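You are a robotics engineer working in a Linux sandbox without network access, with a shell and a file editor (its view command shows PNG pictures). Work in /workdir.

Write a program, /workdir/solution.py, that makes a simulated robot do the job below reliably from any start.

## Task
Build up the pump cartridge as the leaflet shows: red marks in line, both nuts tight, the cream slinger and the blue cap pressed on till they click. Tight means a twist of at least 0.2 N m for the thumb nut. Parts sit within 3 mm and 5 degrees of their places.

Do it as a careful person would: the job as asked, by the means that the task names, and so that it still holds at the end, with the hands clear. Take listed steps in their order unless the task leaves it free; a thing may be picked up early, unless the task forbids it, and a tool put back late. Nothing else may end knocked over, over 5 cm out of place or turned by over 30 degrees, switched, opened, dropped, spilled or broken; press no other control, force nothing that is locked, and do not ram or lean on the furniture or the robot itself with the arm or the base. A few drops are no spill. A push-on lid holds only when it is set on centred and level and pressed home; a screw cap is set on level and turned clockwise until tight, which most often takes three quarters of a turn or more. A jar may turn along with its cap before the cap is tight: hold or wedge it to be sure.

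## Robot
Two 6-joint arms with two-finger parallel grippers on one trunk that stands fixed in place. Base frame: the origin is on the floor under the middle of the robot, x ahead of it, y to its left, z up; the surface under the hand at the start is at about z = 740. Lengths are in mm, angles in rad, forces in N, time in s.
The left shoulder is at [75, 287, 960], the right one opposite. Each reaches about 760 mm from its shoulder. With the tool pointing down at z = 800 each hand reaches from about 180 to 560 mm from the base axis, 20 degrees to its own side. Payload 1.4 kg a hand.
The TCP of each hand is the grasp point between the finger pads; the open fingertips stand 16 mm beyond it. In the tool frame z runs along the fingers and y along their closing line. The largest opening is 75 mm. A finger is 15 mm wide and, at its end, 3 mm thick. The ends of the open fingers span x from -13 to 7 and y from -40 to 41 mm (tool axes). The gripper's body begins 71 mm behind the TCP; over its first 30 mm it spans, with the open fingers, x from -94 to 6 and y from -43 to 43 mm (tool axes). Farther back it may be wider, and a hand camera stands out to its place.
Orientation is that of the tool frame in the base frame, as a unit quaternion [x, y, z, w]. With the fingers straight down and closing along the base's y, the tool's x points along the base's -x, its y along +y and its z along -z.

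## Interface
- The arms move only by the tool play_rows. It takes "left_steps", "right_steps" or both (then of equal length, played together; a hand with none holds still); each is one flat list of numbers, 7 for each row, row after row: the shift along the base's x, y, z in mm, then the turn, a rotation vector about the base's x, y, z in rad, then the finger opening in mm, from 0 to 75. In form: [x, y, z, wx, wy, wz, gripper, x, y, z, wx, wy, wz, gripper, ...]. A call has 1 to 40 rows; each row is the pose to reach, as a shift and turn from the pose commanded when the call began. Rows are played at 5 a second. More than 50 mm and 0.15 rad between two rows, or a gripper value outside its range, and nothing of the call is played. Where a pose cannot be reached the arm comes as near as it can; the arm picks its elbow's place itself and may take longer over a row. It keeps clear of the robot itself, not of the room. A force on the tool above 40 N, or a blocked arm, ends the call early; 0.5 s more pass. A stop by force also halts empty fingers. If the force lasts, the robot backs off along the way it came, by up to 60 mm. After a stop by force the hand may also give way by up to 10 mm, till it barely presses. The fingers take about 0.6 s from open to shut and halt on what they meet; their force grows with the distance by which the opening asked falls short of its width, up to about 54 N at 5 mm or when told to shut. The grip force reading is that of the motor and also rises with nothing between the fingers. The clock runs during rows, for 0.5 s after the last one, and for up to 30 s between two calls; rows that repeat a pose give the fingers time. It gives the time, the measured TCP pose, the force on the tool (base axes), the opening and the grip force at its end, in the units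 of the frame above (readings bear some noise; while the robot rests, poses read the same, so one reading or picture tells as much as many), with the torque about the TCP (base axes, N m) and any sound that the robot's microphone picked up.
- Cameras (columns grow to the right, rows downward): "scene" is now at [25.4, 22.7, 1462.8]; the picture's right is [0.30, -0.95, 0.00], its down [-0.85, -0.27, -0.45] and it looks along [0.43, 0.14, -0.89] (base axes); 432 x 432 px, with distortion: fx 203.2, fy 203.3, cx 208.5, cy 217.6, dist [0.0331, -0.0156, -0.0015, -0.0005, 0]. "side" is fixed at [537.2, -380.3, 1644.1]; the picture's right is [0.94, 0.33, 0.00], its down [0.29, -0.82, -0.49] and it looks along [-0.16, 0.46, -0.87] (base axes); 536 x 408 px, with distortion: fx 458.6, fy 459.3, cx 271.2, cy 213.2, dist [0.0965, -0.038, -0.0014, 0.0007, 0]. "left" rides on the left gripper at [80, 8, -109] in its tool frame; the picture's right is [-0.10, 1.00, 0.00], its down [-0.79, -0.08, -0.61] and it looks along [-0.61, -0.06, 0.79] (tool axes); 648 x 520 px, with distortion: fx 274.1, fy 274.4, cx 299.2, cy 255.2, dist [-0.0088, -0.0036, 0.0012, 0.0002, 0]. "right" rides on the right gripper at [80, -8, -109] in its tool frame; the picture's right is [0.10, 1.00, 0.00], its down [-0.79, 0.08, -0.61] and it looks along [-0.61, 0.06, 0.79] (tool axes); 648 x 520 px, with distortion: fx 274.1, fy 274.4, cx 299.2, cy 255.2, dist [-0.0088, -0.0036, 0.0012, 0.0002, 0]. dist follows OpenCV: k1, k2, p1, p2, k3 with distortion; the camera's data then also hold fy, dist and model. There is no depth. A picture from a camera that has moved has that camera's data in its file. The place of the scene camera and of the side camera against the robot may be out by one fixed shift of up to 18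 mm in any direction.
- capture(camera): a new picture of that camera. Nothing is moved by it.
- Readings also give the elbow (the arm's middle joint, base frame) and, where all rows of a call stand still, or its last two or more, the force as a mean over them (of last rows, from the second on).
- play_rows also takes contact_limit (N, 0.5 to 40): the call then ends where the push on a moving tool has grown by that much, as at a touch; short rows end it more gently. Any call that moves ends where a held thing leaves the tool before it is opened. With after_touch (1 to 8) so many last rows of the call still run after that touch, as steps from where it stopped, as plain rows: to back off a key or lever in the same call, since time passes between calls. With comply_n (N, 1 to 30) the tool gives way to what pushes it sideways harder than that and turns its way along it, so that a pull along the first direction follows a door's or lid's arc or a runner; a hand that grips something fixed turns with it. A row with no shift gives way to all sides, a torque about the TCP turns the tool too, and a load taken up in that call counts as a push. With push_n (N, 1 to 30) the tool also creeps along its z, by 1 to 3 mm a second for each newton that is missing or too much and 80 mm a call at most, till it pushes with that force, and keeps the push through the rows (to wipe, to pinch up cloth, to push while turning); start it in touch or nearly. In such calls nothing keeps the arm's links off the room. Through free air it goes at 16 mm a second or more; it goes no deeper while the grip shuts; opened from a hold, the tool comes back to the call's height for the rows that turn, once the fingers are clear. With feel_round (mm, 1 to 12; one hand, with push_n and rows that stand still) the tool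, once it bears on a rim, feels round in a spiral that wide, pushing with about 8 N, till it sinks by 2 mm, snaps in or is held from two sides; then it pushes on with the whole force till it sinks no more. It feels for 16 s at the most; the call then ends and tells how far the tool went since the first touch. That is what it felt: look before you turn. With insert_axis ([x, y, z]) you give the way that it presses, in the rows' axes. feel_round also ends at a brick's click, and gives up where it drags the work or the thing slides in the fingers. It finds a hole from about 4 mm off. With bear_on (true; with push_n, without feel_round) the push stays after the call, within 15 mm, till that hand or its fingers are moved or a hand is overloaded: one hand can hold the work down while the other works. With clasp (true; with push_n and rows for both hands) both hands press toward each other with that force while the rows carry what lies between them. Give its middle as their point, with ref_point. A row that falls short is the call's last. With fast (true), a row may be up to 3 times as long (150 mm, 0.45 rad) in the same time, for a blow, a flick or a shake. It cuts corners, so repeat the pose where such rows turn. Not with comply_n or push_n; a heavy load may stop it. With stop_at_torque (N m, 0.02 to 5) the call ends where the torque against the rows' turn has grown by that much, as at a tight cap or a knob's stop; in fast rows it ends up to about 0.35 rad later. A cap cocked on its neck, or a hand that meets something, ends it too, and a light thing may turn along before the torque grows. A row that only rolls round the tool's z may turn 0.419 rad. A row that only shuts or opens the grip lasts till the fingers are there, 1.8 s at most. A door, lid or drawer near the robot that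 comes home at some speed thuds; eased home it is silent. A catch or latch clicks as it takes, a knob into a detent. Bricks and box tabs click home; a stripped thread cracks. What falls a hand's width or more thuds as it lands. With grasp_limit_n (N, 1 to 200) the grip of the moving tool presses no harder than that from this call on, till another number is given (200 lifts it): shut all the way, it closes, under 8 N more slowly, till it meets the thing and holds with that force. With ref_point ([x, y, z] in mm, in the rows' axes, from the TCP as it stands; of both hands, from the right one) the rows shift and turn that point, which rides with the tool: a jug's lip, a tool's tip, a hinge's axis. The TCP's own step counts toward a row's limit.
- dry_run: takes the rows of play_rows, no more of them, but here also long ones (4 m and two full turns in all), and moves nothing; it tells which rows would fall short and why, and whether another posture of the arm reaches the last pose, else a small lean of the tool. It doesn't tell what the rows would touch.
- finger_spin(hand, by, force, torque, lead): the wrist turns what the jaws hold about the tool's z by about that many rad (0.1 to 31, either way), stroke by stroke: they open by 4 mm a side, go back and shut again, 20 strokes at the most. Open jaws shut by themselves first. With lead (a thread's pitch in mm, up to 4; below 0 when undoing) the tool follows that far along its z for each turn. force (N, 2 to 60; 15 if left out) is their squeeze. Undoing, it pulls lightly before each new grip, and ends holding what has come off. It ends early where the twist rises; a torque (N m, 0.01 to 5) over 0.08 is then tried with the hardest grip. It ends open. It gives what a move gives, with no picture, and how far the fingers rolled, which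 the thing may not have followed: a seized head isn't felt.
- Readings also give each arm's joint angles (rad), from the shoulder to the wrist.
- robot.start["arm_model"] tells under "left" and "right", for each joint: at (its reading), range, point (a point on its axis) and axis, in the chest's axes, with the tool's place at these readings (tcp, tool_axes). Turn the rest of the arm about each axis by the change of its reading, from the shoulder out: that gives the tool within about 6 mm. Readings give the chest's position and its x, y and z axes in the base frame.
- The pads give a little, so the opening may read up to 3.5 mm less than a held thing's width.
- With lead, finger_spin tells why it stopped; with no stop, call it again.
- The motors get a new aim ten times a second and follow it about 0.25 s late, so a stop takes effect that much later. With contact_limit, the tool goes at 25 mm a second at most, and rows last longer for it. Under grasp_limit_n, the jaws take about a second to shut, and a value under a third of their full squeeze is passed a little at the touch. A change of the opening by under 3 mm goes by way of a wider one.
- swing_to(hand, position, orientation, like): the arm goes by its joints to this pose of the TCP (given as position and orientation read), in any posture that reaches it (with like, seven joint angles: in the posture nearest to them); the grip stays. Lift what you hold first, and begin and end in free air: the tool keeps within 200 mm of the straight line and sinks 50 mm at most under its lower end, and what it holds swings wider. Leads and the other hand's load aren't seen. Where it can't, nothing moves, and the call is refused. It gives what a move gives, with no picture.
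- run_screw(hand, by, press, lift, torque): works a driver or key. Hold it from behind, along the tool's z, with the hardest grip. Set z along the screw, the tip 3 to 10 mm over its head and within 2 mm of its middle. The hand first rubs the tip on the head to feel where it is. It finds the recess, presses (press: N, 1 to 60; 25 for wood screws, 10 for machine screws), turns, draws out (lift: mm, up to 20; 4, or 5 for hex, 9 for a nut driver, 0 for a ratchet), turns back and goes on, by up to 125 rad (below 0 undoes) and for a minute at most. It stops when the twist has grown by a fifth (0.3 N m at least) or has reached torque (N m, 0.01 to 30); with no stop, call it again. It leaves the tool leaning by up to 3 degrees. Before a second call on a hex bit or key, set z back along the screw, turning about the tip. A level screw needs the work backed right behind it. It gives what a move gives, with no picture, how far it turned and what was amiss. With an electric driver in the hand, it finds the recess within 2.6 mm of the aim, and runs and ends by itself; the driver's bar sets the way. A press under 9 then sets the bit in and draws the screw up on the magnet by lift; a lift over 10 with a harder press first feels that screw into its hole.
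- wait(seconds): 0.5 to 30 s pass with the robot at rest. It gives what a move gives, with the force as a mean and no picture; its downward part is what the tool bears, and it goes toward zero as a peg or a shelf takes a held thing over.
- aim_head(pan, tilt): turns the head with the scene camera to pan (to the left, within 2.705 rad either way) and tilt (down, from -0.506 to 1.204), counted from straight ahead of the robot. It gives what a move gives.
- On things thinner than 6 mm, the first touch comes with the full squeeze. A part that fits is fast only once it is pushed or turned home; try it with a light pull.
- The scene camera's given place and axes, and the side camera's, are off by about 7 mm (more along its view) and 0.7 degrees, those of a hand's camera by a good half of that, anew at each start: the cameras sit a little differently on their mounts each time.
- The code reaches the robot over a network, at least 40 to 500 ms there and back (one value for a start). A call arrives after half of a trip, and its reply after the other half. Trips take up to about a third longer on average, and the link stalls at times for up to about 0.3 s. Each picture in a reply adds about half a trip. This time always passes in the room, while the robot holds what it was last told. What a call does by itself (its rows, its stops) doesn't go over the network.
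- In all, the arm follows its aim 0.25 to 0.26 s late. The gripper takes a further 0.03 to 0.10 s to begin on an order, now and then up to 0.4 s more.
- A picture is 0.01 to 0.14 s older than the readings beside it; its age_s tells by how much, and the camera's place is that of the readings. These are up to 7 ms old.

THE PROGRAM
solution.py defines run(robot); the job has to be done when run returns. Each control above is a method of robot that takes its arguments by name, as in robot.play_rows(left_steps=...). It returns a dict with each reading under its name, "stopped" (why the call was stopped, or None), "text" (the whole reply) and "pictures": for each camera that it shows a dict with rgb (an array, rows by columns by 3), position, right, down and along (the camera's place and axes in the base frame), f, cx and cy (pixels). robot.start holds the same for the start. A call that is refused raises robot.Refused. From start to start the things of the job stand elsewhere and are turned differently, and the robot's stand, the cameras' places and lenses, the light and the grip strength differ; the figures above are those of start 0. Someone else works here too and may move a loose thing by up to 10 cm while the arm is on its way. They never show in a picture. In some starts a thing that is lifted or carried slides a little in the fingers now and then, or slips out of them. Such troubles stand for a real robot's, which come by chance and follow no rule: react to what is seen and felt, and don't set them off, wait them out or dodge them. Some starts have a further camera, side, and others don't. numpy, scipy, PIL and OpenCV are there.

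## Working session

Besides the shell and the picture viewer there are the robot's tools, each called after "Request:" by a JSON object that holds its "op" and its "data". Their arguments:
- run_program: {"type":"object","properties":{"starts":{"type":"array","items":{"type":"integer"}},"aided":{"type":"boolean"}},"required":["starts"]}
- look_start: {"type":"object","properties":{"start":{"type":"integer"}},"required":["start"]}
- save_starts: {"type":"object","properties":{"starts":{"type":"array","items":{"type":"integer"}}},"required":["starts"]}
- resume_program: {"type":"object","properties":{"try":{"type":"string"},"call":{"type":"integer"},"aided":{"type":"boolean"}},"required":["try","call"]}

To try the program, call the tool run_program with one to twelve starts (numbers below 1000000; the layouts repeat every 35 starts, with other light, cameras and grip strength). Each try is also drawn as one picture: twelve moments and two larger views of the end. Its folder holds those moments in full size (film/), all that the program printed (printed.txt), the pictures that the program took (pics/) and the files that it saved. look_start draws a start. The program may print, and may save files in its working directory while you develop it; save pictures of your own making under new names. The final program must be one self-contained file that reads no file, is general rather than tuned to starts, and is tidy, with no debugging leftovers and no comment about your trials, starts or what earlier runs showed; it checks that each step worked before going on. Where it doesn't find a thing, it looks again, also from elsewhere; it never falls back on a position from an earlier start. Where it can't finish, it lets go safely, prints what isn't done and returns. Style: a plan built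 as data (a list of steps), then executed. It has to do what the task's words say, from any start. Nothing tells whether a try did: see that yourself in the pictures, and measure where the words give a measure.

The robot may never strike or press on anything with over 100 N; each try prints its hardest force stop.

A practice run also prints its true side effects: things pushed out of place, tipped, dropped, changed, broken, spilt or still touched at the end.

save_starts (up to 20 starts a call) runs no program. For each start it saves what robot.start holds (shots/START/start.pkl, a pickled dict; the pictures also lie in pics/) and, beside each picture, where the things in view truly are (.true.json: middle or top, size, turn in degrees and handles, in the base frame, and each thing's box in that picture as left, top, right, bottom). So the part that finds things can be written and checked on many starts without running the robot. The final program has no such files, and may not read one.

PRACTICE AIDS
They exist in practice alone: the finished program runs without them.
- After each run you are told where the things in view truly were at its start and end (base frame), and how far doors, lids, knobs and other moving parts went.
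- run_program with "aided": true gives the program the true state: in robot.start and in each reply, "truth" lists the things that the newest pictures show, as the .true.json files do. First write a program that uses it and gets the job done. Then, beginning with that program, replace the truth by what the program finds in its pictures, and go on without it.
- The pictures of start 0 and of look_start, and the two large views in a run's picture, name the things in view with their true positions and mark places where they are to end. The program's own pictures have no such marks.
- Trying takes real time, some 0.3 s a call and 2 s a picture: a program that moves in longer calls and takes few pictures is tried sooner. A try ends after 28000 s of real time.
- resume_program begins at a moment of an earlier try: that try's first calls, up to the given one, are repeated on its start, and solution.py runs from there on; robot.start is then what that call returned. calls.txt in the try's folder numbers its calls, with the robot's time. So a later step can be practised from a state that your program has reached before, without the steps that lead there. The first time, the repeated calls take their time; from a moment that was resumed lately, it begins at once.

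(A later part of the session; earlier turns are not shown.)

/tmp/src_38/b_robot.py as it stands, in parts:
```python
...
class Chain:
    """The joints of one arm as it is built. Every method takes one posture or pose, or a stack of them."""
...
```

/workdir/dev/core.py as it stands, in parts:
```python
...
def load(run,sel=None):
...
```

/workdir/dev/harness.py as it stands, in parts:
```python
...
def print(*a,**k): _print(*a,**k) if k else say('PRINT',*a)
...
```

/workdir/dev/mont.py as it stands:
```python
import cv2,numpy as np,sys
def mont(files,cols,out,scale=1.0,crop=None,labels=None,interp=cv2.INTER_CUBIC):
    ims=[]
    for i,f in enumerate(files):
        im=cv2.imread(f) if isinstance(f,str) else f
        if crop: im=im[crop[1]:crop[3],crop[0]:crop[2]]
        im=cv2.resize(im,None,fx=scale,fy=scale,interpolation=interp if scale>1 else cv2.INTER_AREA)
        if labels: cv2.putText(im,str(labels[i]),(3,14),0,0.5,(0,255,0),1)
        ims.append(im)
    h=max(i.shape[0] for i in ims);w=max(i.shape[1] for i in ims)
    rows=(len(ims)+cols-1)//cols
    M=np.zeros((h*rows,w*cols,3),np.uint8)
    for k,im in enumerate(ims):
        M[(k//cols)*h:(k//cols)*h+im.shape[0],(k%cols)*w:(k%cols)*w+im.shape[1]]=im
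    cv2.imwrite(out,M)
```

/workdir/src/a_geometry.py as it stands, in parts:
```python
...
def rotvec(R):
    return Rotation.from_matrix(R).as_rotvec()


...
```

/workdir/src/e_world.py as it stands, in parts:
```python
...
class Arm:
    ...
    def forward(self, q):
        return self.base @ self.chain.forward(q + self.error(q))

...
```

```bash
cd /workdir; cat dev/t70.py; python dev/t70.py; cat dev/mock2.py; cat src/i_grips.py | sed -n 1,140p
```

```text
from core import *
for L in range(35):
    w=layout(L);s=w.stand;r=[reach_of(a,s.centre) for a in w.arms];a=w.arms[int(np.argmin(r))]
    out=s.centre-a.chain.points[0];rel=(np.degrees(yaw_of(s.T)-np.arctan2(out[1],out[0]))+90)%180-90
    sh,parts=plan_slide(w) if min(r)>=460 else (np.zeros(3),[])
    gaps={t.kind.name:round(float(t.shape.distance(apply(inv(t.T)@s.T,s.shape.cloud),200).min())) for t in w.things[1:] if t.kind in FIXTURES}
    print(L,s.T[:2,3].round(),np.round(r),'rel',round(rel),sh[:2],round(norm(sh)),len(parts),list(gaps.values()))
0 [396.  71.] [407. 501.] rel 19 [0. 0.] 0 0 [117, 73, 90]
1 [566. 100.] [544. 645.] rel -56 [-130  -30] 133 1 [52, 68, 110]
2 [438. 153.] [406. 590.] rel -23 [0. 0.] 0 0 [101, 68, 85]
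3 [561. 158.] [521. 679.] rel -56 [-110   40] 117 1 [73, 74, 94]
4 [603. 111.] [575. 681.] rel 87 [-260   10] 260 2 [69, 27, 125]
5 [524. 233.] [469. 707.] rel 6 [-20  10] 22 0 [90, 181, 40]
6 [496. 224.] [443. 682.] rel 3 [0. 0.] 0 0 [134, 114, 106]
7 [631.  74.] [614. 683.] rel -79 [-260   10] 260 1 [54, 46, 126]
8 [478. 135.] [449. 603.] rel 90 [0. 0.] 0 0 [54, 32, 119]
9 [524.  35.] [534. 572.] rel 45 [-130   10] 130 0 [28, 19, 155]
10 [526. 184.] [480. 672.] rel -69 [-80 -40] 89 1 [108, 108, 87]
11 [558. 165.] [516. 681.] rel 6 [-150   20] 151 1 [71, 55, 141]
12 [498.  97.] [483. 591.] rel 10 [-90 -20] 92 0 [88, 79, 113]
13 [419. 189.] [376. 607.] rel 18 [0. 0.] 0 0 [119, 138, 93]
14 [616.  75.] [600. 671.] rel 21 [-240  -10] 240 1 [58, 72, 137]
15 [611. 284.] [551. 803.] rel 9 [-250  -30] 252 2 [71, 125, 26]
16 [520. 303.] [460. 758.] rel 78 [  0 -20] 20 0 [78, 129, 41]
17 [471. 264.] [413. 698.] rel 12 [0. 0.] 0 0 [88, 154, 86]
18 [594. 178.] [548. 717.] rel 59 [-100   20] 102 0 [76, 95, 54]
19 [566. 117.] [538. 656.] rel 72 [-190  -50] 196 1 [44, 81, 61]
20 [404. 194.] [360. 602.] rel -79 [0. 0.] 0 0 [184, 68, 118]
21 [517. 111.] [495. 615.] rel 21 [-100  -70] 122 1 [42, 111, 117]
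22 [392. 139.] [369. 550.] rel -49 [0. 0.] 0 0 [200, 108, 61]
23 [424.  97.] [417. 539.] rel 63 [0. 0.] 0 0 [200, 16, 186]
24 [369. 189.] [328. 578.] rel 18 [0. 0.] 0 0 [165, 186, 26]
25 [274. 170.] [250. 516.] rel 24 [0. 0.] 0 0 [200, 110, 100]
26 [341.  77.] [359. 470.] rel 46 [0. 0.] 0 0 [200, 68, 165]
27 [515. 203.] [465. 678.] rel -61 [-30  20] 36 0 [111, 69, 93]
28 [360. 192.] [319. 576.] rel -60 [0. 0.] 0 0 [200, 64, 117]
29 [447.  36.] [468. 513.] rel 38 [-20  10] 22 0 [158, 32, 178]
30 [491. 149.] [457. 622.] rel -75 [0. 0.] 0 0 [68, 129, 27]
31 [606. 229.] [551. 760.] rel 0 [-170    0] 170 1 [72, 165, 59]
32 [427. 248.] [371. 660.] rel -70 [0. 0.] 0 0 [123, 107, 69]
33 [408. 150.] [379. 569.] rel 57 [0. 0.] 0 0 [200, 146, 58]
34 [524.  68.] [519. 592.] rel -28 [-90  20] 92 1 [62, 28, 116]
"""dev: a perfect robot without pictures, to shake out errors in the logic"""
import core,os,sys
os.makedirs('/tmp/mock',exist_ok=True);os.chdir('/tmp/mock')
exec('''
class R:
    Refused=KeyError
def play(s,postures,opening=None,**o):
    postures=np.array(postures)
    if np.isnan(postures).any(): raise Trouble("nan")
    s.aim(postures);CNT[0]+=1;CNT[1]+=len(postures)*.2+.8
    if opening is not None: s.asked=opening
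    s.q=s.goal=postures[-1];s.opening=max(s.asked,W[0] if s.asked==0 else 0) if not s.held else s.width
    p=np.atleast_2d(s.push)[-1];s.torque=-1.1*p[3:]+(0,0,.5*('fast' not in o));s.world.clicks+=p[2]<-23
    if 'stop_at_torque' in o: s.q=s.goal=postures[3];raise Stopped('torque grew')
Hand.play=play;W=[0];CNT=[0,0]
class Pic: pass
def look(s):
    p=Pic();p.arm=s;p.T=s.camera.T;return p
Hand.look=look
World.sight=lambda s,p,a,f,sh,least=0:Fit(f.T,0,60,100)
_c=close_on
def close_on(a,t,g): W[0]=g.width or g.opening-10;_c(a,t,g);W[0]=24;print(a.name[0]+str(round(g.width)),end=' ')
_lose=World.lose;GONE=[]
def lose(s,t):
    if t.kind is not STAND and t.parent is None and t.kind not in PLATES: t.local=raised(t.local,-gap_below(t.shape,t.T,s.bodies(t)))
    if t.kind is not STAND: print('LOSE',end=' ');s.things.remove(t);GONE.append(t)
World.lose=lose
def seek_lost(s):
    while GONE: s.world.things.append(GONE.pop())
Fitter.seek_lost=seek_lost
_p=Fitter.persist
def persist(s,*a):
    try: return _p(s,*a)
    except Trouble as e:
        if 'cannot be gripped' not in str(e): raise
        return _p(s,*a)
Fitter.persist=persist
Fitter.inspect=lambda *a:(.5,0);_st=Fitter.start_thread
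def st_(s,a):
    try: _st(s,a)
    except Trouble as e:
        if 'catch' not in str(e): raise
Fitter.start_thread=st_;way_round=lambda *a:30
_w=Hand.way_to
def way_to(s,q,o=None):
    try: return _w(s,q,o)
    except Trouble:
        o=s.world.other(s);print([(s.forward(x)[:3,3].round(),x,arm_gap(s,x,40).round(),mutual_gap(s,x,o,o.q).round(),body_gap(hand_balls(s,x,40),s.world.obstacles()).round()) for x in (s.goal,q)]);raise
Hand.way_to=way_to
def tr(n):
    g=globals()[n]
    def f(*a): print(n,end=' ');return g(*a)
    globals()[n]=f
for n in ('pass_on','set_down','slide_stand','improvised','drag'): tr(n)
_la=Hand.look_at
def look_at(s,pts,*a,**k):
    p=_la(s,pts,*a,**k)
    if p is None or norm(p.T[:3,3]-pts[0])>320: print('NOVIEW' if p is None else 'far',end=' ')
    return p
Hand.look_at=look_at
ATTEMPTS=1;EASY_REACH=9999
_lo=Fitter.lower
def lower(s,a,st,t): _lo(s,a,st,t);print(f'<{a.name[0]}{180-tilt_of(a.T)/DEG:.0f}>',end=' ')
Fitter.lower=lower
_sk=stroke
def stroke(a,n):
    r=_sk(a,n)
    if r[1] is not None: print(f'stroke {a.name[0]} {r[2]:.1f} lean {180-tilt_of(n.T@r[1].G)/DEG:.0f}',end=' ')
    return r
for r in sys.argv[1:]:
    w=layout(int(r));f=Fitter.__new__(Fitter);f.world=w;f.placed={};w.lost=[];w.clicks=0;CNT[:]=0,0;t0=time.time()
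    for a in w.arms: a.q=a.goal=rest_posture(a);a.opening=30;a.stay();a.width=0
    print('\\n##',r,int(r)%35,w.stand.centre.round(),end=' ')
    w.stand.local=shifted(w.stand.T,38*unit((w.left.chain.points[0]-w.stand.centre)*(1,1,0)));print([round(reach_of(a,w.stand.centre)) for a in w.arms])
    try: f.persist(f.bring_stand_near)
    except Trouble as e: print('GAVE UP',e,end=' ')
    print(w.stand.centre.round(),end=' ')
    for k,st in enumerate(PLAN):
        if all(t.fitted for t in w.all(st.kind)): t=w.add(st.kind,f.seat(st),scatter(1,1));t.fitted=True;continue
        print(f'|{k+1}',end=' ')
        try: f.persist(f.carry_out,st)
        except Trouble as e:
            import traceback;print('GAVE UP',e,[(x.name,x.lineno) for x in traceback.extract_tb(e.__traceback__)][2:],end=' ')
            if st not in f.placed: t=w.holder.held if w.holder else [t for t in w.all(st.kind) if not t.fitted][0];t.reset(f.seat(st),scatter(1,1));t.fitted=True
            for a in w.arms: a.held=None;a.q=a.goal=rest_posture(a)
    f.persist(f.leave);print(np.round(CNT),round(time.time()-t0),flush=True)
''',core.__dict__)


# ---------------------------------------------------------------- choosing grips

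STANDOFF = 45.0
LEAST_GAP = 1.0
LEANS = np.r_[angles(48), -np.array([41, 48, 49.5, 51, 54, 55.5, 57.5]) * DEG]  # finest for the farthest reach


@dataclass
class Grips:
    """Ways to hold a thing: the tool's poses in the thing's frame, with the width (0: not known), opening and cost."""

    G: np.ndarray
    width: np.ndarray
    opening: np.ndarray
    cost: np.ndarray

    def __getitem__(self, k):
        return Grips(self.G[k], self.width[k], self.opening[k], self.cost[k])

    def best(self, count=1):
        order = np.argsort(self.cost)[:count]
        return self[order[np.isfinite(self.cost[order])]]

    def turned(self, kind):
        """The same grips on each side of the thing that is alike."""
        count = len(kind.symmetries)
        return Grips((kind.symmetries[:, None] @ self.G).reshape(-1, 4, 4),
                     *(np.tile(values, count) for values in (self.width, self.opening, self.cost)))

    def __len__(self):
        return len(self.cost)


def pad_depth(points):
    """How far points in the tool's frame lie inside the fingers' outline, seen along the closing line."""
    x, z = points[..., 0], points[..., 2]
    return np.minimum.reduce([TIP - z, 7 - x, 0.76 * (x - np.interp(z, CUTS[0], CUTS[1]))])


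@lru_cache(None)
def grips_of(kind):
    """Each pinch at each lean. It costs more where the pads only just reach the part or clear the rest of it."""
    found = []
    for across, width, middle, cost in kind.pinches:
        along = X if across[2] else -Z
        square = pose(middle, np.c_[np.cross(across, along), across, along])
        G = (square @ turn(Z, angles(2))[:, None] @ turn(Y, LEANS) @ pose(-PAD)).reshape(-1, 4, 4)
        points = apply(inv(G), kind.shape.cloud)
        shut, clear, wide = (hand_distance(points, width + least, width + most).min(1)
                             for least, most in ((0, 6), (6, 7), (0, 16)))
        depth = np.where(np.abs(points[..., 1]) > width / 2 - 1, pad_depth(points), 0).max(1)
        opening = np.minimum(width + np.where(wide > -0.5, 16, 7), WIDEST)
        costs = cost + 1.5 * np.maximum(2.4 - clear, 0) + np.maximum(3.5 - depth, 0)
        found += [(G[k], width, opening[k], costs[k]) for k in np.flatnonzero(shut > -0.5)]
    return Grips(*(np.array(column, float) for column in zip(*found))).turned(kind)


def posture_cost(arm, poses, opening):
    """How awkward it is for the arm to go through each set of poses (endless where it can't)."""
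    cost, far_links = np.zeros(len(opening)), link_balls(arm.world.other(arm), RAISED_POSTURE)
    for T in poses:
        some = np.flatnonzero(np.isfinite(cost))
        q = arm.inverse(T[some])
        room = arm.room(q)
        able = room > 0.03
        cost[some[~able]] = np.inf
        some, q = some[able], q[able]
        gap = np.minimum(arm_gap(arm, q, opening[some]), ball_gap(hand_balls(arm, q, 40), far_links) - 45)
        awkward = 3 * np.maximum(0.25 - room[able], 0) + np.where(gap > 0, np.maximum(10 - gap, 0) / 20, np.inf)
        cost[some] = np.maximum(cost[some], awkward)
    return cost


def gap_cost(gap, least=LEAST_GAP):
    return np.where(gap > least, 0.1 * np.maximum(4.5 - gap, 0) ** 2, np.inf)


def miss_cost(world, tools):
    """The cost of gripping much as the fingers did when they missed."""
    scale = np.array([0.5, 0.5, 0.5, 25])
    return sum(2 * np.exp(-(((tools - T) / scale) ** 2).sum((1, 2))) for T in world.misses)


def picking(arm, thing, T, grips=None):
    """The grips of a thing that lies at T, at what they cost this arm. For a low one the fingertips go on the floor."""
    grips, bodies = grips_of(thing.kind) if grips is None else grips, arm.world.obstacles(thing)
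    tools, opening = T @ grips.G, grips.opening.copy()
    floor = floor_under(apply(T, [thing.shape.centre]), bodies)
    pads, tips = (apply(tools, points)[..., 2].min(1) - floor for points in ([PAD], spread(TIP_CORNERS, opening)))
    lift = np.clip(0.5 - tips, 0, 6.5) * (pads > 1)
    tools = raised(tools, lift)
    back, lean = tools @ pose(-thing.kind.standoff * Z), np.pi - tilt_of(tools)
    cost = grips.cost + 0.3 * lift + np.where(lean < 1.3, 0.3 * lean, np.inf)
    some = np.flatnonzero(np.isfinite(cost))
    cost[some] += posture_cost(arm, [tools[some], back[some], raised(tools[some], 30)], opening[some])
    some = np.flatnonzero(np.isfinite(cost))
    some = some[hand_gap(back[some], opening[some], opening[some], bodies) > 4]
    gap = np.zeros(len(cost))
    gap[some] = hand_gap(tools[some], grips.width[some], opening[some], bodies)
    tight = some[gap[some] < LEAST_GAP]
    opening[tight], cost[tight] = grips.width[tight] + 7, cost[tight] + 0.6
    gap[tight] = hand_gap(tools[tight], grips.width[tight], opening[tight], bodies)
    eyes, centre = apply(back, [arm.chain.mount[:3, 3]])[:, 0], apply(T, thing.shape.centre)
    unseen = np.any([shape.hides(apply(inv(B), eyes), apply(inv(B), centre), -0.5) for shape, B in bodies], axis=0)
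    cost += gap_cost(gap) + miss_cost(arm.world, tools) + 1.5 * unseen
    return Grips(inv(T) @ raised(tools, -np.minimum(lift, 1.5)), grips.width, opening, cost)


def hold_cost(kind, G, opening):
    """How poorly fingers that close from this opening at each of these poses would hold a part."""
    points, normals = kind.shape.skin
    local = apply(inv(G), points).astype(np.float32)
    y, depth = local[..., 1], pad_depth(local)
    cost = gap_cost(hand_distance(local, opening[:, None], opening[:, None]).min(1) + 1)
    for margin in (0, 3, 6):
        between_pads, touches = (depth > margin) & (np.abs(y) < opening[:, None] / 2), []
        for side in (1, -1):
            out = np.where(between_pads, side * y, -99)
            share = np.exp(2.5 * (out - out.max(1, keepdims=True)))
            share /= share.sum(1, keepdims=True)
            on_flat = np.clip(((share * depth).sum(1, keepdims=True) - margin - 1) / 2, 0, 1)
            touches.append((share @ points, unit((1 - on_flat) * (share @ normals) + on_flat * side * G[:, :3, 1])))
        (one, facing), (other, opposite) = touches
        line = unit(one - other + 1e-3)
        wedge, skewed = norm(facing + opposite, axis=1), norm(line - (facing - opposite) / 2, axis=1)
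        swing = kind.mass * norm(np.cross(kind.shape.centre - one, line), axis=1) / 25
        cost += np.where(between_pads.any(1), np.minimum(3 * wedge ** 2 + 2 * skewed ** 2 + swing ** 2, 3), 3)
    return cost


def improvised(arm, thing):
    """Grips of any slant, bred from random ones, for a part too far off or too hemmed in for the usual grips."""
    points, normals = thing.shape.skin
    outward, count = thing.centre - arm.chain.points[0], 30000
    traits = RANDOM.uniform((-0.9, 0, -1.2, 0, 0, 0, 12), (0.9, 1.15, 1.2, 0, 0, 0, WIDEST), (count, 7))
    traits[:, 6] = np.minimum(traits[:, 6], 2 * thing.shape.radius + 12)
    bodies, kept, costs = arm.world.obstacles(thing), traits[:0], np.zeros(0)
```

```bash
cd /workdir; tail -5 runs/039_start246/calls.txt | cut -c1-300; ls runs/039_start246; awk '/HOME/{p=1} p' runs/039_start246/log.txt | cut -c1-260 | head -40; grep -n "calls.pkl\|def checkpoint\|def guarded" -A3 dev/harness.py | cut -c1-220
```

```text
344 937.1 s play_rows
345 938.4 s play_rows
346 939.4 s play_rows
347 940.6 s play_rows
348 942.1 s play_rows
calls.pkl
calls.txt
ck_0051.pkl
ck_0118.pkl
ck_0141.pkl
ck_0165.pkl
ck_0191.pkl
ck_0213.pkl
ck_0238.pkl
ck_0272.pkl
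d
film
film.png
log.txt
pics
printed.txt
solution.py
stop_0109.pkl
stop_0285.pkl
stop_0303.pkl
stop_0325.pkl
stop_0346.pkl
 272 HOME [563.82 100.44] -78.69
 274    settle l [-0.7   0.35 -0.18] bias [  8.3   4.8   2.6   9.4 -19.   17.5]
 275    see l stand q=0.62 n=836 d=251 [-0.3 -1.1 -2.3 -0.2  0.1 -0. ]
 275    see l stand q=0.62 n=835 d=251 [ 0.  0. -0.  0. -0.  0.]
 276    settle l [ 0.1  -0.21  0.67] bias [  8.3   4.8   2.4   8.6 -19.   19.4]
 277    see l stand q=0.58 n=1184 d=186 [ 0.2  0.2  1.  -0.   0.   0. ]
 277    see l stand q=0.57 n=1186 d=186 [-0.1  0.   0.  -0.   0.   0. ]
 278    settle l [ 0.08  1.16 -0.9 ] bias [  8.3   4.5   2.7   8.  -20.2  19.4]
 279 close_on 60.1 of 61.0 [0.0s]
 285 !! play_rows stopped in row 2 (left hand): the force on the tool passed its limit at 40 N (the readings are from after the stop); the commanded pose is now the measured one ['stopped in row 2 (left hand): the force on the tool passed its limit at 40 N (th
 287 slide_stand TROUBLE stopped in row 2 (left hand): the force on the tool passed its limit at 40 N (the readings are from after the stop); the commanded pose is now the measured one
 287 PRINT trying again: stopped in row 2 (left hand): the force on the tool passed its limit at 40 N (the readings are from after the stop); the commanded pose is now the measured one
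 288 Hand.back_off  [0.0s]
 288 Hand.back_off  [0.0s]
 291    see l stand q=0.63 n=564 d=262 [-1.1  3.3 -0.4  0.1  0.1  6.8]
 293    see l stand q=0.57 n=846 d=298 [-0.7  1.3 -1.1  0.1  0.1  0.4]
 293 close_looks [470.  94. 740.] 240 [291, 293] [0.8s]
 293 identify [472.5  97.5 753. ] stand 0.44 tilt 0 proof 0 [0.7s]
 293    see l stand q=0.58 n=853 d=298 [-0.6  0.7 -0.1  0.  -0.   0.2]
 293 seek_stand [472.  96. 795.] -50 true [([474.0, 97.0, 794.0], -51.0, 0)] [2.1s]
 294    settle l [5.25 5.17 0.21] bias [ -4.3  -4.4  -0.1 -12.7  13.7 -17.8]
 295    see l stand q=0.58 n=842 d=250 [-0.3 -0.5 -1.  -0.2 -0.1 -0.5]
 295    see l stand q=0.58 n=843 d=250 [-0.  0.  0. -0. -0. -0.]
 296    settle l [0.74 0.55 0.15] bias [ -4.5  -4.6  -0.2 -13.1  14.2 -17.9]
 297    see l stand q=0.56 n=1187 d=187 [ 0.4 -0.3  0.6  0.   0.1 -0.1]
 297    see l stand q=0.57 n=1180 d=187 [ 0.  0. -0.  0.  0.  0.]
 298    settle l [0.54 0.52 0.39] bias [ -4.6  -4.7  -0.3 -13.8  15.1 -18.1]
 299 close_on 60.1 of 61.0 [0.0s]
 303 !! play_rows stopped in row 2 (left hand): the force on the tool passed its limit at 40 N (the readings are from after the stop); the commanded pose is now the measured one ['stopped in row 2 (left hand): the force on the tool passed its limit at 40 N (th
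 305 slide_stand TROUBLE stopped in row 2 (left hand): the force on the tool passed its limit at 40 N (the readings are from after the stop); the commanded pose is now the measured one
 305 PRINT trying again: stopped in row 2 (left hand): the force on the tool passed its limit at 40 N (the readings are from after the stop); the commanded pose is now the measured one
 306 Hand.back_off  [0.0s]
 306 Hand.back_off  [0.0s]
 309    see l stand q=0.60 n=818 d=273 [-1.4  3.2 -0.5  0.1 -0.1  5.6]
 311    see l stand q=0.57 n=927 d=323 [ 0.4 -1.   0.7 -0.   0.  -0.4]
 311 close_looks [473.  96. 740.] 240 [309, 311] [0.8s]
 311 identify [472.5 100.  753. ] stand 0.38 tilt 0 proof 0 [0.7s]
 311    see l stand q=0.58 n=926 d=323 [ 0.6 -2.1  0.1 -0.   0.  -0.1]
 311 seek_stand [474.  99. 795.] -54 true [([477.0, 99.0, 794.0], -54.0, 0)] [2.1s]
 312    settle l [ 3.08  3.13 -0.27] bias [ -2.2  -2.3   0.   -8.9   9.2 -12.7]
90:def checkpoint(f,tag):
91-    pickle.dump((f,N[0]),open(f'ck_{N[0]:04d}.pkl','wb'));say('==== checkpoint',tag,f'real {time.time()-T0:.0f}s cpu {time.process_time():.0f}s')
92-def restore(robot,path):
93-    f,N[0]=pickle.load(open(path,'rb'));f.world.robot=robot;return f
94:def guarded(main):
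95-    def run(robot):
96-        try: main(Spy(robot))
97-        except Exception: traceback.print_exc(file=LOG);_print(traceback.format_exc()[-200:])
98:        finally: pickle.dump(CALLS,open('calls.pkl','wb'));say(f'end real {time.time()-T0:.0f}s cpu {time.process_time():.0f}s')
99-    return run
```

```bash
cd /workdir; cat > dev/t71.py <<'E'
import sys;sys.path.insert(0,'/workdir/dev')
from core import *
f=lambda v,p=0:' '.join(f'{x:.{p}f}' for x in v)
for spec in sys.argv[1:]:
  run,a,b=spec.split(':');a,b=int(a),int(b)
  C=pickle.load(open(f'/workdir/runs/{run}/calls.pkl','rb'));print('==',run);T0=None
  for n,name,cq,q,F,M,goal,held in C:
    if held!='stand' or not a<=n<=b: T0=None;continue
    ch=Chain(1 if name=='left' else -1);T,K=ch.forward(q),ch.forward(cq)
    if T0 is None: T0=T;print('--',name,'at',f(T[:3,3]),'z',f(T[:3,2],2),'y',f(T[:3,1],2))
    if norm(K[:3,3]-T[:3,3])>8: print(n,'d',f(T[:3,3]-T0[:3,3]),'rot',f(rotvec((T@inv(T0))[:3,:3]),2),'| lead',f(K[:3,3]-T[:3,3]),'dq',f(cq-q,2),'F',f(F),'Mz',f(M[2:],1))
E
python dev/t71.py 039_start246:272:306 039_start254:271:306 039_start259:297:420 039_start249:346:390
```

```text
== 039_start246
-- left at 453 117 798 z 0.56 -0.67 -0.49 y 0.77 0.64 0.01
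280 d 0 0 0 rot 0.00 0.00 0.00 | lead 64 17 42 dq -0.04 0.02 -0.08 -0.16 0.09 -0.05 F -22 1 9 Mz 1.2
281 d 2 1 -1 rot 0.01 0.01 -0.03 | lead 77 21 51 dq -0.04 0.03 -0.09 -0.20 0.11 -0.05 F -25 3 11 Mz 1.2
282 d 5 3 -1 rot 0.01 0.01 -0.08 | lead 89 24 60 dq -0.04 0.03 -0.10 -0.24 0.14 -0.04 F -27 3 10 Mz 0.8
283 d 6 4 -1 rot 0.02 0.01 -0.08 | lead 100 30 73 dq -0.05 0.02 -0.11 -0.29 0.17 -0.05 F -28 3 12 Mz 0.7
284 d 7 5 -1 rot 0.02 0.01 -0.08 | lead 111 36 87 dq -0.05 0.02 -0.13 -0.32 0.20 -0.05 F -31 3 11 Mz 0.6
-- left at 459 122 799 z 0.52 -0.71 -0.48 y 0.81 0.58 0.02
300 d 0 0 0 rot 0.00 0.00 0.00 | lead 54 6 40 dq -0.02 0.00 -0.08 -0.11 0.05 -0.04 F -23 3 8 Mz 1.1
301 d 2 1 -1 rot 0.01 0.02 -0.04 | lead 66 9 49 dq -0.02 0.01 -0.09 -0.17 0.08 -0.03 F -26 5 10 Mz 1.0
302 d 4 1 -1 rot 0.01 0.01 -0.05 | lead 78 13 63 dq -0.02 -0.00 -0.09 -0.22 0.11 -0.03 F -26 4 10 Mz 0.6
== 039_start254
-- right at 406 31 800 z 0.71 0.11 -0.70 y -0.20 0.98 -0.04
279 d 0 0 0 rot 0.00 0.00 0.00 | lead 54 2 35 dq -0.05 0.01 -0.05 -0.14 0.07 -0.04 F -18 -4 4 Mz -0.2
280 d 1 -1 0 rot -0.00 0.01 0.00 | lead 66 1 43 dq -0.07 0.01 -0.06 -0.18 0.09 -0.05 F -21 -4 5 Mz -0.4
281 d 2 -2 0 rot -0.01 0.02 0.00 | lead 77 -0 54 dq -0.07 0.01 -0.06 -0.23 0.13 -0.05 F -24 -6 3 Mz -0.3
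282 d 3 -2 1 rot -0.01 0.02 0.00 | lead 88 -3 65 dq -0.08 0.00 -0.07 -0.26 0.15 -0.06 F -24 -4 5 Mz -0.2
283 d 3 -3 1 rot -0.01 0.02 -0.00 | lead 98 -6 77 dq -0.09 -0.00 -0.08 -0.30 0.18 -0.06 F -27 -2 4 Mz -0.3
284 d 4 -3 1 rot -0.01 0.02 -0.00 | lead 108 -10 90 dq -0.10 -0.01 -0.09 -0.33 0.21 -0.06 F -29 -5 2 Mz -0.2
285 d 6 -4 1 rot -0.01 0.02 0.00 | lead 117 -14 102 dq -0.11 -0.01 -0.09 -0.37 0.24 -0.05 F -30 -3 2 Mz -0.1
286 d 11 -5 2 rot -0.01 0.02 0.01 | lead 122 -17 111 dq -0.12 -0.01 -0.10 -0.39 0.26 -0.05 F -33 -5 3 Mz 0.1
-- right at 432 29 799 z 0.86 0.15 -0.49 y -0.19 0.98 -0.03
303 d 0 0 0 rot 0.00 0.00 0.00 | lead 37 13 34 dq -0.03 0.01 -0.07 -0.08 0.02 -0.01 F -24 -12 8 Mz 0.4
== 039_start259
-- right at 410 61 792 z 0.74 -0.36 -0.57 y 0.46 0.89 0.02
306 d 0 0 0 rot 0.00 0.00 0.00 | lead 49 10 28 dq -0.05 -0.01 -0.04 -0.17 0.07 -0.05 F -15 -1 1 Mz -0.8
307 d 1 -0 -0 rot 0.00 -0.00 0.00 | lead 61 11 35 dq -0.07 -0.01 -0.05 -0.21 0.08 -0.07 F -21 -2 2 Mz -1.0
308 d 1 -1 0 rot 0.00 -0.00 0.00 | lead 71 11 44 dq -0.08 -0.01 -0.05 -0.24 0.11 -0.06 F -23 -7 1 Mz -0.9
309 d 2 -1 1 rot 0.00 -0.00 0.00 | lead 81 11 54 dq -0.08 -0.02 -0.06 -0.27 0.13 -0.05 F -26 -5 1 Mz -1.1
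310 d 4 -1 1 rot 0.00 -0.00 0.00 | lead 89 10 64 dq -0.09 -0.02 -0.07 -0.30 0.16 -0.03 F -26 -4 0 Mz -0.8
311 d 9 -1 1 rot 0.00 0.01 0.02 | lead 95 9 72 dq -0.09 -0.02 -0.07 -0.33 0.18 -0.02 F -27 -4 2 Mz -0.4
312 d 29 -0 2 rot 0.03 -0.00 0.03 | lead 87 8 79 dq -0.08 -0.03 -0.07 -0.30 0.20 0.03 F -19 -3 -2 Mz -0.6
313 d 37 0 1 rot 0.01 0.01 0.06 | lead 93 9 80 dq -0.09 -0.03 -0.07 -0.34 0.15 -0.02 F -24 -5 0 Mz -0.5
314 d 48 1 1 rot 0.02 0.01 0.08 | lead 93 6 89 dq -0.08 -0.03 -0.07 -0.34 0.17 0.01 F -22 -3 -1 Mz -0.6
315 d 63 3 0 rot 0.02 0.01 0.12 | lead 91 5 92 dq -0.08 -0.03 -0.07 -0.34 0.16 0.01 F -22 -2 -1 Mz -0.6
316 d 74 4 0 rot 0.02 0.01 0.14 | lead 95 4 95 dq -0.09 -0.03 -0.08 -0.36 0.13 -0.01 F -23 -2 -2 Mz -0.7
317 d 85 5 0 rot 0.02 0.00 0.17 | lead 96 2 102 dq -0.09 -0.03 -0.09 -0.36 0.13 0.00 F -27 -6 1 Mz -0.5
318 d 101 6 0 rot 0.02 0.00 0.21 | lead 93 0 105 dq -0.08 -0.03 -0.09 -0.35 0.12 0.01 F -24 -5 -1 Mz -0.6
319 d 111 7 0 rot 0.02 0.00 0.23 | lead 97 -2 109 dq -0.09 -0.03 -0.08 -0.37 0.09 -0.02 F -26 -7 -0 Mz -0.2
-- left at 523 76 791 z 0.82 -0.15 -0.56 y 0.18 0.98 -0.00
336 d 0 0 0 rot 0.00 0.00 0.00 | lead 48 12 41 dq -0.04 0.01 -0.07 -0.13 0.08 -0.00 F -23 6 9 Mz -0.5
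337 d 0 0 0 rot 0.00 0.02 0.01 | lead 58 16 49 dq -0.05 0.02 -0.07 -0.18 0.10 -0.01 F -28 6 10 Mz -0.5
338 d 1 0 1 rot 0.00 0.02 0.01 | lead 68 21 62 dq -0.06 0.02 -0.08 -0.21 0.12 -0.02 F -28 5 9 Mz -0.5
339 d 2 1 1 rot 0.00 0.02 0.02 | lead 76 26 75 dq -0.07 0.01 -0.09 -0.25 0.14 -0.02 F -30 5 10 Mz -0.5
340 d 2 1 1 rot 0.00 0.02 0.02 | lead 83 32 88 dq -0.07 0.01 -0.10 -0.29 0.16 -0.03 F -33 5 9 Mz -0.6
341 d 3 2 2 rot 0.01 0.02 0.02 | lead 91 38 102 dq -0.08 0.00 -0.11 -0.32 0.18 -0.03 F -33 2 8 Mz -0.5
342 d 4 2 2 rot 0.00 0.02 0.02 | lead 97 44 115 dq -0.09 -0.00 -0.11 -0.35 0.20 -0.03 F -34 1 7 Mz -0.5
-- right at 528 71 790 z 0.84 -0.17 -0.52 y 0.21 0.98 0.02
359 d 0 0 0 rot 0.00 0.00 0.00 | lead 44 7 37 dq -0.04 0.00 -0.05 -0.17 0.01 -0.03 F -20 -10 2 Mz 0.3
360 d 1 -0 0 rot -0.00 0.01 -0.00 | lead 55 7 45 dq -0.05 0.01 -0.06 -0.21 0.01 -0.04 F -23 -12 3 Mz 0.3
361 d 1 -1 0 rot 0.00 0.01 -0.01 | lead 64 7 58 dq -0.06 0.00 -0.07 -0.24 0.02 -0.04 F -25 -8 3 Mz 0.2
362 d 2 -1 1 rot 0.00 0.01 -0.01 | lead 72 6 70 dq -0.07 -0.00 -0.08 -0.28 0.02 -0.03 F -28 -10 5 Mz 0.1
363 d 3 -1 1 rot 0.00 0.01 -0.01 | lead 80 5 83 dq -0.08 -0.01 -0.08 -0.32 0.03 -0.03 F -26 -8 3 Mz -0.1
364 d 4 -1 1 rot 0.00 0.01 -0.01 | lead 88 3 95 dq -0.09 -0.02 -0.09 -0.36 0.04 -0.03 F -29 -8 3 Mz -0.1
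365 d 13 -0 2 rot 0.02 0.00 0.00 | lead 87 -1 108 dq -0.08 -0.03 -0.08 -0.36 0.07 0.01 F -23 -4 -2 Mz -0.6
-- right at 544 72 791 z 0.85 -0.15 -0.51 y 0.19 0.98 0.04
382 d 0 0 0 rot 0.00 0.00 0.00 | lead 43 1 34 dq -0.05 0.00 -0.05 -0.14 -0.02 -0.07 F -17 -4 2 Mz -0.6
383 d 1 -1 0 rot -0.00 0.00 0.00 | lead 53 -1 41 dq -0.06 0.01 -0.06 -0.18 -0.03 -0.09 F -22 -4 4 Mz -0.7
384 d 1 -1 1 rot -0.00 0.00 0.00 | lead 62 -3 52 dq -0.07 0.00 -0.07 -0.21 -0.02 -0.09 F -24 -4 3 Mz -0.6
385 d 2 -1 1 rot 0.00 0.00 -0.00 | lead 70 -6 64 dq -0.08 -0.01 -0.07 -0.25 -0.01 -0.08 F -25 -3 3 Mz -0.8
386 d 3 -2 1 rot -0.00 0.01 0.01 | lead 78 -9 75 dq -0.09 -0.01 -0.08 -0.28 0.01 -0.07 F -29 -6 4 Mz -0.5
387 d 8 -3 1 rot -0.01 0.02 0.04 | lead 84 -12 84 dq -0.09 -0.01 -0.08 -0.31 0.03 -0.06 F -27 -3 4 Mz -0.4
388 d 9 -3 2 rot -0.00 0.02 0.04 | lead 90 -16 96 dq -0.10 -0.01 -0.08 -0.34 0.05 -0.05 F -29 -5 2 Mz -0.4
389 d 15 -4 2 rot -0.00 0.02 0.06 | lead 94 -20 105 dq -0.11 -0.02 -0.09 -0.35 0.06 -0.04 F -30 -4 2 Mz -0.3
390 d 22 -5 2 rot 0.00 0.03 0.09 | lead 97 -24 114 dq -0.10 -0.01 -0.11 -0.36 0.09 -0.03 F -27 -1 0 Mz -0.3
== 039_start249
-- left at 416 55 803 z 0.78 -0.06 -0.62 y 0.08 1.00 0.01
354 d 0 0 0 rot 0.00 0.00 0.00 | lead 46 23 24 dq -0.06 0.03 -0.07 -0.06 0.16 -0.01 F -15 4 7 Mz -0.8
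355 d 1 1 -0 rot 0.01 0.02 0.01 | lead 55 28 29 dq -0.07 0.04 -0.07 -0.11 0.19 -0.01 F -18 4 8 Mz -0.9
356 d 1 2 -0 rot 0.01 0.02 0.02 | lead 62 34 36 dq -0.08 0.03 -0.07 -0.13 0.22 -0.02 F -19 3 8 Mz -0.9
357 d 2 2 0 rot 0.01 0.02 0.02 | lead 69 41 43 dq -0.09 0.03 -0.08 -0.15 0.25 -0.02 F -22 0 7 Mz -0.9
358 d 3 3 0 rot 0.01 0.02 0.02 | lead 75 48 50 dq -0.10 0.03 -0.08 -0.17 0.28 -0.03 F -26 -0 9 Mz -0.8
359 d 3 4 0 rot 0.02 0.02 0.03 | lead 83 53 56 dq -0.11 0.04 -0.10 -0.18 0.31 -0.02 F -26 -0 8 Mz -0.9
360 d 4 5 0 rot 0.02 0.03 0.03 | lead 88 60 63 dq -0.12 0.04 -0.10 -0.21 0.34 -0.02 F -28 -1 6 Mz -1.1
361 d 5 5 1 rot 0.02 0.02 0.03 | lead 93 68 70 dq -0.13 0.04 -0.11 -0.23 0.37 -0.03 F -31 -3 9 Mz -0.9
362 d 6 6 0 rot 0.02 0.02 0.04 | lead 97 75 77 dq -0.14 0.03 -0.11 -0.25 0.40 -0.04 F -36 -3 10 Mz -0.9
-- right at 414 69 804 z 0.77 -0.05 -0.63 y 0.11 0.99 0.05
379 d 0 0 0 rot 0.00 0.00 0.00 | lead 42 17 33 dq -0.04 -0.01 -0.03 -0.17 -0.00 -0.08 F -15 -2 3 Mz -1.3
380 d 2 -1 1 rot 0.00 0.01 0.02 | lead 51 20 41 dq -0.05 -0.01 -0.03 -0.22 0.01 -0.09 F -18 -2 4 Mz -1.4
381 d 2 -1 1 rot 0.00 0.01 0.02 | lead 60 22 52 dq -0.06 -0.01 -0.04 -0.25 0.02 -0.09 F -18 0 2 Mz -1.7
382 d 3 -1 1 rot 0.00 0.01 0.02 | lead 68 24 63 dq -0.06 -0.01 -0.05 -0.28 0.03 -0.08 F -21 -2 4 Mz -1.6
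383 d 3 -2 2 rot 0.00 0.01 0.02 | lead 77 26 75 dq -0.07 -0.02 -0.06 -0.32 0.05 -0.08 F -20 -3 1 Mz -1.6
384 d 6 -3 2 rot -0.00 0.02 0.06 | lead 84 26 84 dq -0.07 -0.01 -0.07 -0.36 0.07 -0.08 F -21 1 4 Mz -1.5
385 d 7 -3 3 rot -0.00 0.02 0.06 | lead 92 27 96 dq -0.08 -0.02 -0.08 -0.39 0.08 -0.07 F -26 -5 5 Mz -1.2
```

```bash
cd /workdir/dev; sed -i 's/38\*unit/43*unit/' mock2.py; (timeout 560 python mock2.py 4 14 1 > /tmp/m1.txt 2>&1 &  timeout 560 python mock2.py 7 15 18 19 > /tmp/m2.txt 2>&1; wait); cat /tmp/m1.txt /tmp/m2.txt | cut -c1-1500
```

```text
## 4 4 [603. 111. 795.] [532, 658]
[562. 125. 795.] |1 l6 <l22> |2 l6 <l37> |3 l32 <l22> |4 l42 pass_on r14 <r52> |5 r4 set_down r4 set_down l4 set_down l4 set_down l4 set_down l4 set_down GAVE UP no grip was found from which the long vane can be fitted [('persist', 506), ('carry_out', 464), ('place', 324), ('fetch', 189)] |6 r4 <r48> |7 improvised l0 set_down LOSE r60 <r51> |8 l32 <l37> |9 l12 <l22> |10 r4 set_down l4 set_down l4 set_down l4 set_down l4 set_down l4 set_down GAVE UP no grip was found from which the short vane can be fitted [('persist', 506), ('carry_out', 464), ('place', 324), ('fetch', 189)] |11 l4 set_down r4 <r48> |12 l60 set_down r60 <r51> |13 l18 far <l37> |14 r18 <r37> |15 l24 <l37> stroke l 1.8 lean 22 stroke r 0.8 lean 60 |16 r24 <r54> stroke l 2.1 lean 30 stroke r 1.6 lean 49 |17 l24 far <l37> |18 l24 <l41> |19 l14 <l22> |20 r14 <r52> [ 520. 1735.] 238

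## 14 14 [616.  75. 795.] [557, 648]
[576.  91. 795.] |1 l6 <l22> |2 r6 <r48> |3 l60 <l22> |4 l14 <l30> |5 l4 <l22> |6 l4 <l30> |7 l60 <l30> |8 l60 <l30> |9 l12 <l30> |10 l4 <l37> |11 improvised r0 set_down LOSE l4 set_down l4 set_down l4 set_down l4 set_down l4 set_down GAVE UP no grip was found from which the short vane can be fitted [('persist', 506), ('carry_out', 464), ('place', 324), ('fetch', 189)] |12 l60 <l30> |13 r18 <r37> |14 l18 <l45> |15 l24 far <l23> stroke l 2.4 lean 22 stroke r 1.3 lean 45 |16 r24 <r51> stroke l 1.3 lean 37 stroke r 0.8 lean 54 |17 l24 <l30> |18 r24 <r45> |19 r14 set_down l14 <l15> |20 r14 <r51> [ 439. 1480.] 120

## 1 1 [566. 100. 795.] [501, 625]
[526. 116. 795.] |1 l6 <l60> |2 l6 far <l37> |3 l32 <l15> |4 l8 <l22> |5 l4 <l22> |6 l4 <l15> |7 l60 <l15> |8 l60 <l15> |9 l12 <l30> |10 l4 <l22> |11 r13 set_down l4 <l22> |12 l60 set_down l60 <l15> |13 l18 <l37> |14 r18 <r45> |15 r24 <r37> stroke l 1.8 lean 22 stroke r 1.6 lean 48 |16 r24 <r45> stroke l 2.9 lean 7 stroke r 1.0 lean 49 |17 l24 <l22> |18 r24 <r41> |19 l14 <l37> |20 r14 set_down l14 <l22> [ 410. 1401.] 91

## 7 7 [631.  74. 795.] [571, 659]
[591.  90. 795.] |1 l6 <l60> |2 r6 <r60> |3 l32 <l30> |4 l14 set_down l8 <l30> |5 r4 <r55> |6 r4 set_down l4 set_down l4 set_down l4 set_down l4 set_down l4 set_down GAVE UP no grip was found from which the long vane can be fitted [('persist', 506), ('carry_out', 464), ('place', 324), ('fetch', 189)] |7 l60 pass_on r60 <r60> |8 l32 <l30> |9 l12 <l30> |10 r4 <r54> |11 r4 set_down l4 set_down l4 set_down l4 set_down l4 set_down l4 set_down GAVE UP no grip was found from which the short vane can be fitted [('persist', 506), ('carry_out', 464), ('place', 324), ('fetch', 189)] |12 r60 <r57> |13 r18 <r41> |14 l18 <l45> |15 r24 <r41> stroke l 1.6 lean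 37 stroke r 1.6 lean 52 |16 r24 set_down l24 <l30> stroke l 1.8 lean 37 stroke r 0.8 lean 57 |17 r24 <r54> |18 l24 <l30> |19 l14 <l37> |20 r14 set_down l14 set_down l14 set_down l14 set_down l14 set_down l14 set_down GAVE UP no grip was found from which the red valve can be fitted [('persist', 506), ('carry_out', 464), ('place', 324), ('fetch', 189)] [ 562. 1874.] 259

## 15 15 [611. 284. 795.] [508, 775]
[568. 285. 795.] |1 l6 <l22> |2 l6 <l7> |3 l32 <l0> |4 l14 <l49> |5 l4 <l22> |6 l4 <l15> |7 improvised l0 set_down LOSE l60 <l15> |8 l32 <l15> |9 l12 <l15> |10 l4 <l22> |11 l4 <l22> |12 l60 <l15> |13 l18 <l22> |14 l18 <l30> |15 l24 <l22> stroke l 1.8 lean 30 |16 improvised l0 set_down LOSE l24 <l0> stroke l 2.9 lean 7 stroke r 0.5 lean 75 |17 l24 <l37> |18 r24 set_down l24 <l0> |19 l14 far <l55> |20 l14 <l37> [ 401. 1419.] 93

## 18 18 [594. 178. 795.] [505, 693]
[552. 188. 795.] |1 l6 <l30> |2 l6 <l60> |3 l60 <l15> |4 l8 <l30> |5 l4 <l15> |6 l4 <l22> |7 l60 <l0> |8 improvised l0 set_down LOSE l60 <l0> |9 l12 <l30> |10 l4 <l0> |11 l4 <l22> |12 l60 <l7> |13 l18 <l37> |14 l18 <l48> |15 l24 <l41> stroke l 2.9 lean 7 stroke r 1.0 lean 49 |16 r24 set_down l24 <l7> stroke l 1.8 lean 22 stroke r 0.5 lean 67 |17 r24 <r54> |18 l24 <l7> |19 l14 <l37> |20 l14 <l22> [ 394. 1376.] 123
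```

```bash
cd /workdir; sed -n 140,270p src/i_grips.py
```

```text
    def tools(traits):
        yaw, lean, roll = traits[:, :3].T
        return (pose(traits[:, 3:6]) @ turn(Z, np.arctan2(outward[1], outward[0]) + yaw) @ turn(Y, -lean) @ DOWN
                @ turn(Z, roll) @ pose(-PAD))

    touched, across = RANDOM.integers(len(points), size=count), tools(traits)[:, :3, 1]
    facing = (normals[touched] @ thing.T[:3, :3].T * across).sum(1)
    traits[:, 3:6] = apply(thing.T, points[touched]) - (np.sign(facing) * (traits[:, 6] / 2 - 5))[:, None] * across
    traits = traits[np.abs(facing) > 0.7]
    for stray in np.linspace(1.8, 0.3, 14):
        traits = traits[np.isfinite(posture_cost(arm, [tools(traits)], traits[:, 6]))][:3000]
        traits = traits[hand_gap(tools(traits), traits[:, 6], traits[:, 6], [thing.body], 1) > 0][:500]
        T, opening = tools(traits), traits[:, 6]
        gap = hand_gap(T, opening - 12, opening, bodies)
        cost = np.minimum(gap_cost(gap), 3 + np.abs(gap - LEAST_GAP) / 2)
        cost += hold_cost(thing.kind, inv(thing.T) @ T, opening)
        cost += posture_cost(arm, [T, T @ pose(-STANDOFF * Z), raised(T, 30)], opening) + miss_cost(arm.world, T)
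        order = np.argsort(np.r_[costs, cost])[:25]
        kept, costs = np.r_[kept, traits][order], np.r_[costs, cost][order]
        traits = np.repeat(kept, 16, 0)
        traits = traits + stray * RANDOM.normal(0, (0.07, 0.04, 0.09, 2, 2, 1.2, 2), traits.shape)
        traits[:, 6] = np.clip(traits[:, 6], 12, WIDEST)
    return Grips(inv(thing.T) @ tools(kept), np.zeros(len(kept)), kept[:, 6], np.where(costs < 9, costs, np.inf))


def lean_cost(tools, weight=1.0):
    lean = np.pi - tilt_of(tools)
    return np.where(lean < 1.6, weight * lean * (1 + lean) + 7 * np.maximum(lean - 0.95, 0), np.inf)


@lru_cache(None)
def standing_cost(kind):
    """What it costs to stand a part upright on the bare table, from each of its grips."""
    grips = grips_of(kind)
    gap = hand_gap(grips.G, grips.width, np.minimum(grips.width + 5, WIDEST), [], floor=0)
    return on_any_side(lean_cost(grips.G) + gap_cost(gap), kind)


def placing(arm, grips, thing, seat, lowest, highest, lean_weight=1.0, least=0.0):
    """The grips at what they cost this arm for lowering a thing from one height over its seat to another."""
    tools, opening = seat @ grips.G, np.minimum(grips.width + 5, WIDEST)
    cost = grips.cost + lean_cost(tools, lean_weight)
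    some = np.flatnonzero(np.isfinite(cost))
    cost[some] += posture_cost(arm, [raised(tools[some], h) for h in (lowest, highest)], opening[some])
    gap, bodies = np.where(np.isfinite(cost), 5.0, least), arm.world.obstacles(thing)
    for height in lowest + np.array([0, 7, 15, 28, 45]):
        some = np.flatnonzero(gap > least)
        there = hand_gap(raised(tools[some], height), grips.width[some], opening[some], bodies)
        gap[some] = np.minimum(gap[some], there)
    return Grips(grips.G, grips.width, grips.opening, cost + gap_cost(gap, least))


def fingertip_poses(thing, aside=0.0):
    """The ways to set the shut fingertips on top of a thing. With the hand rolled on its side they reach farthest."""
    leans, rolls = np.arange(0, 70, 3) * DEG, angles(16)
    turns = turn(Z, angles(24))[:, None, None] @ turn(Y, -leans)[:, None] @ DOWN @ turn(Z, rolls)
    turns = turns.reshape(-1, 4, 4)
    corners = apply(turns, TIP_CORNERS[:, :3])
    lowest = softmax(-corners[..., 2:], axis=1)
    top = np.r_[thing.centre[:2], apply(thing.T, thing.shape.corners)[:, 2].max()]
    tools = pose(top + aside - (lowest * corners).sum(1)) @ turns
    return Grips(inv(thing.T) @ tools, *np.zeros((2, len(turns))), 3 * np.abs(turns[:, 2, 1]))


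def on_any_side(costs, kind):
    """The costs of a kind's grips when the thing may be put down with any of its like sides forward."""
    count = len(kind.symmetries)
    return np.tile(costs.reshape(count, -1).min(0), count)


@dataclass
class Meeting:
    """Where one hand passes a thing to the other: the giver's posture and the taker's grip."""

    cost: float
    q: np.ndarray = None
    grip: Grips = None


def meeting(giver, held, wanted, count):
    """The best way to pass a thing from the giver's grip into one of the wanted grips of the other hand."""
    taker = giver.world.other(giver)
    tools, opening = inv(held.G) @ wanted.G, np.minimum(wanted.width + 12, wanted.opening)
    bulk = HAND_BALLS[HAND_BALLS[:, 2] < -30]
    own = spread(bulk, held.width + 12), bulk[:, 3]
    some = np.flatnonzero(np.isfinite(wanted.cost))
    some = some[ball_gap((apply(tools[some], spread(bulk, opening[some])), bulk[:, 3]), own) > 5]
    some = some[np.argsort(wanted.cost[some] + tools[some, 2, 2])][:400]
    fingers = [(gripper(round(width)), pose()) for width in (held.width, min(held.width + 8, WIDEST))]
    gap = np.minimum.reduce([hand_gap(T, wanted.width[some], opening[some], fingers, floor=-np.inf)
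                             for T in (tools[some], pose(10 * Z) @ tools[some], tools[some] @ pose(-10 * Z))])
    cost = wanted.cost[some] + 2 * gap_cost(gap - 0.5)
    keep = np.argsort(cost)[:min(60, np.isfinite(cost).sum())]
    if len(keep) == 0:
        return Meeting(np.inf)
    pick = RANDOM.choice(keep, count)
    some, cost = some[pick], cost[pick]
    side = giver.chain.side
    yaw, pitch, spin = RANDOM.uniform((-110, -10, -180), (10, 100, 180), (count, 3)).T * DEG
    place = RANDOM.uniform((330, -110, 830), (480, 110, 990), (count, 3))
    T = pose(place) @ turn(Z, side * yaw) @ turn(Y, -pitch) @ DOWN @ turn(Z, spin)
    pairs = [(T, T @ tools[some]), (T @ pose(-STANDOFF * Z), T @ tools[some] @ pose(-STANDOFF * Z))]
    cost = cost + (place[:, 2] - 830) / 150
    for one, other in pairs:
        able = np.flatnonzero(np.isfinite(cost))
        q, p = giver.inverse(one[able]), taker.inverse(other[able])
        room = np.minimum(giver.room(q), taker.room(p))
        cost[able] += np.where(room > 0.06, 2 * np.maximum(0.3 - room, 0), np.inf)
        able, q, p = able[room > 0.06], q[room > 0.06], p[room > 0.06]
        gaps = [mutual_gap(giver, q, taker, p, False)]
        for arm, posture in ((giver, q), (taker, p)):
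            gaps += [arm_gap(arm, posture, 40), body_gap(hand_balls(arm, posture, 40), arm.world.obstacles()) - 25]
        cost[able[np.minimum.reduce(gaps) < 5]] = np.inf
    k = cost.argmin()
    grip = Grips(wanted.G[some[k]], wanted.width[some[k]], opening[some[k]], cost[k])
    return Meeting(cost[k], giver.inverse(T[k]), grip)


def stroke(arm, nut):
    """The longest clockwise turn that the arm can give a nut in one grip: its worth, that grip and the angle."""
    grips = placing(arm, grips_of(NUT), nut, nut.T, 0, 30, 3)
    cost = np.where(grips.width > 20, grips.cost, np.inf).reshape(ROUND, -1)
    q = arm.inverse(nut.T @ grips.G).reshape(ROUND, -1, 6)
    worst, best = cost, (-np.inf, None, 0)
    step_cost = np.where(norm(q - np.roll(q, 1, 0), axis=2) < 0.7, np.roll(cost, 1, 0), np.inf)
    for count in range(1, ROUND // 2):
        worst = np.maximum(worst, np.roll(step_cost, count - 1, 0))
        best = max(best, (3 * np.log(count) - worst.min(), grips[worst.argmin()], angles(ROUND)[count]),
                   key=lambda option: option[0])
    return best
```

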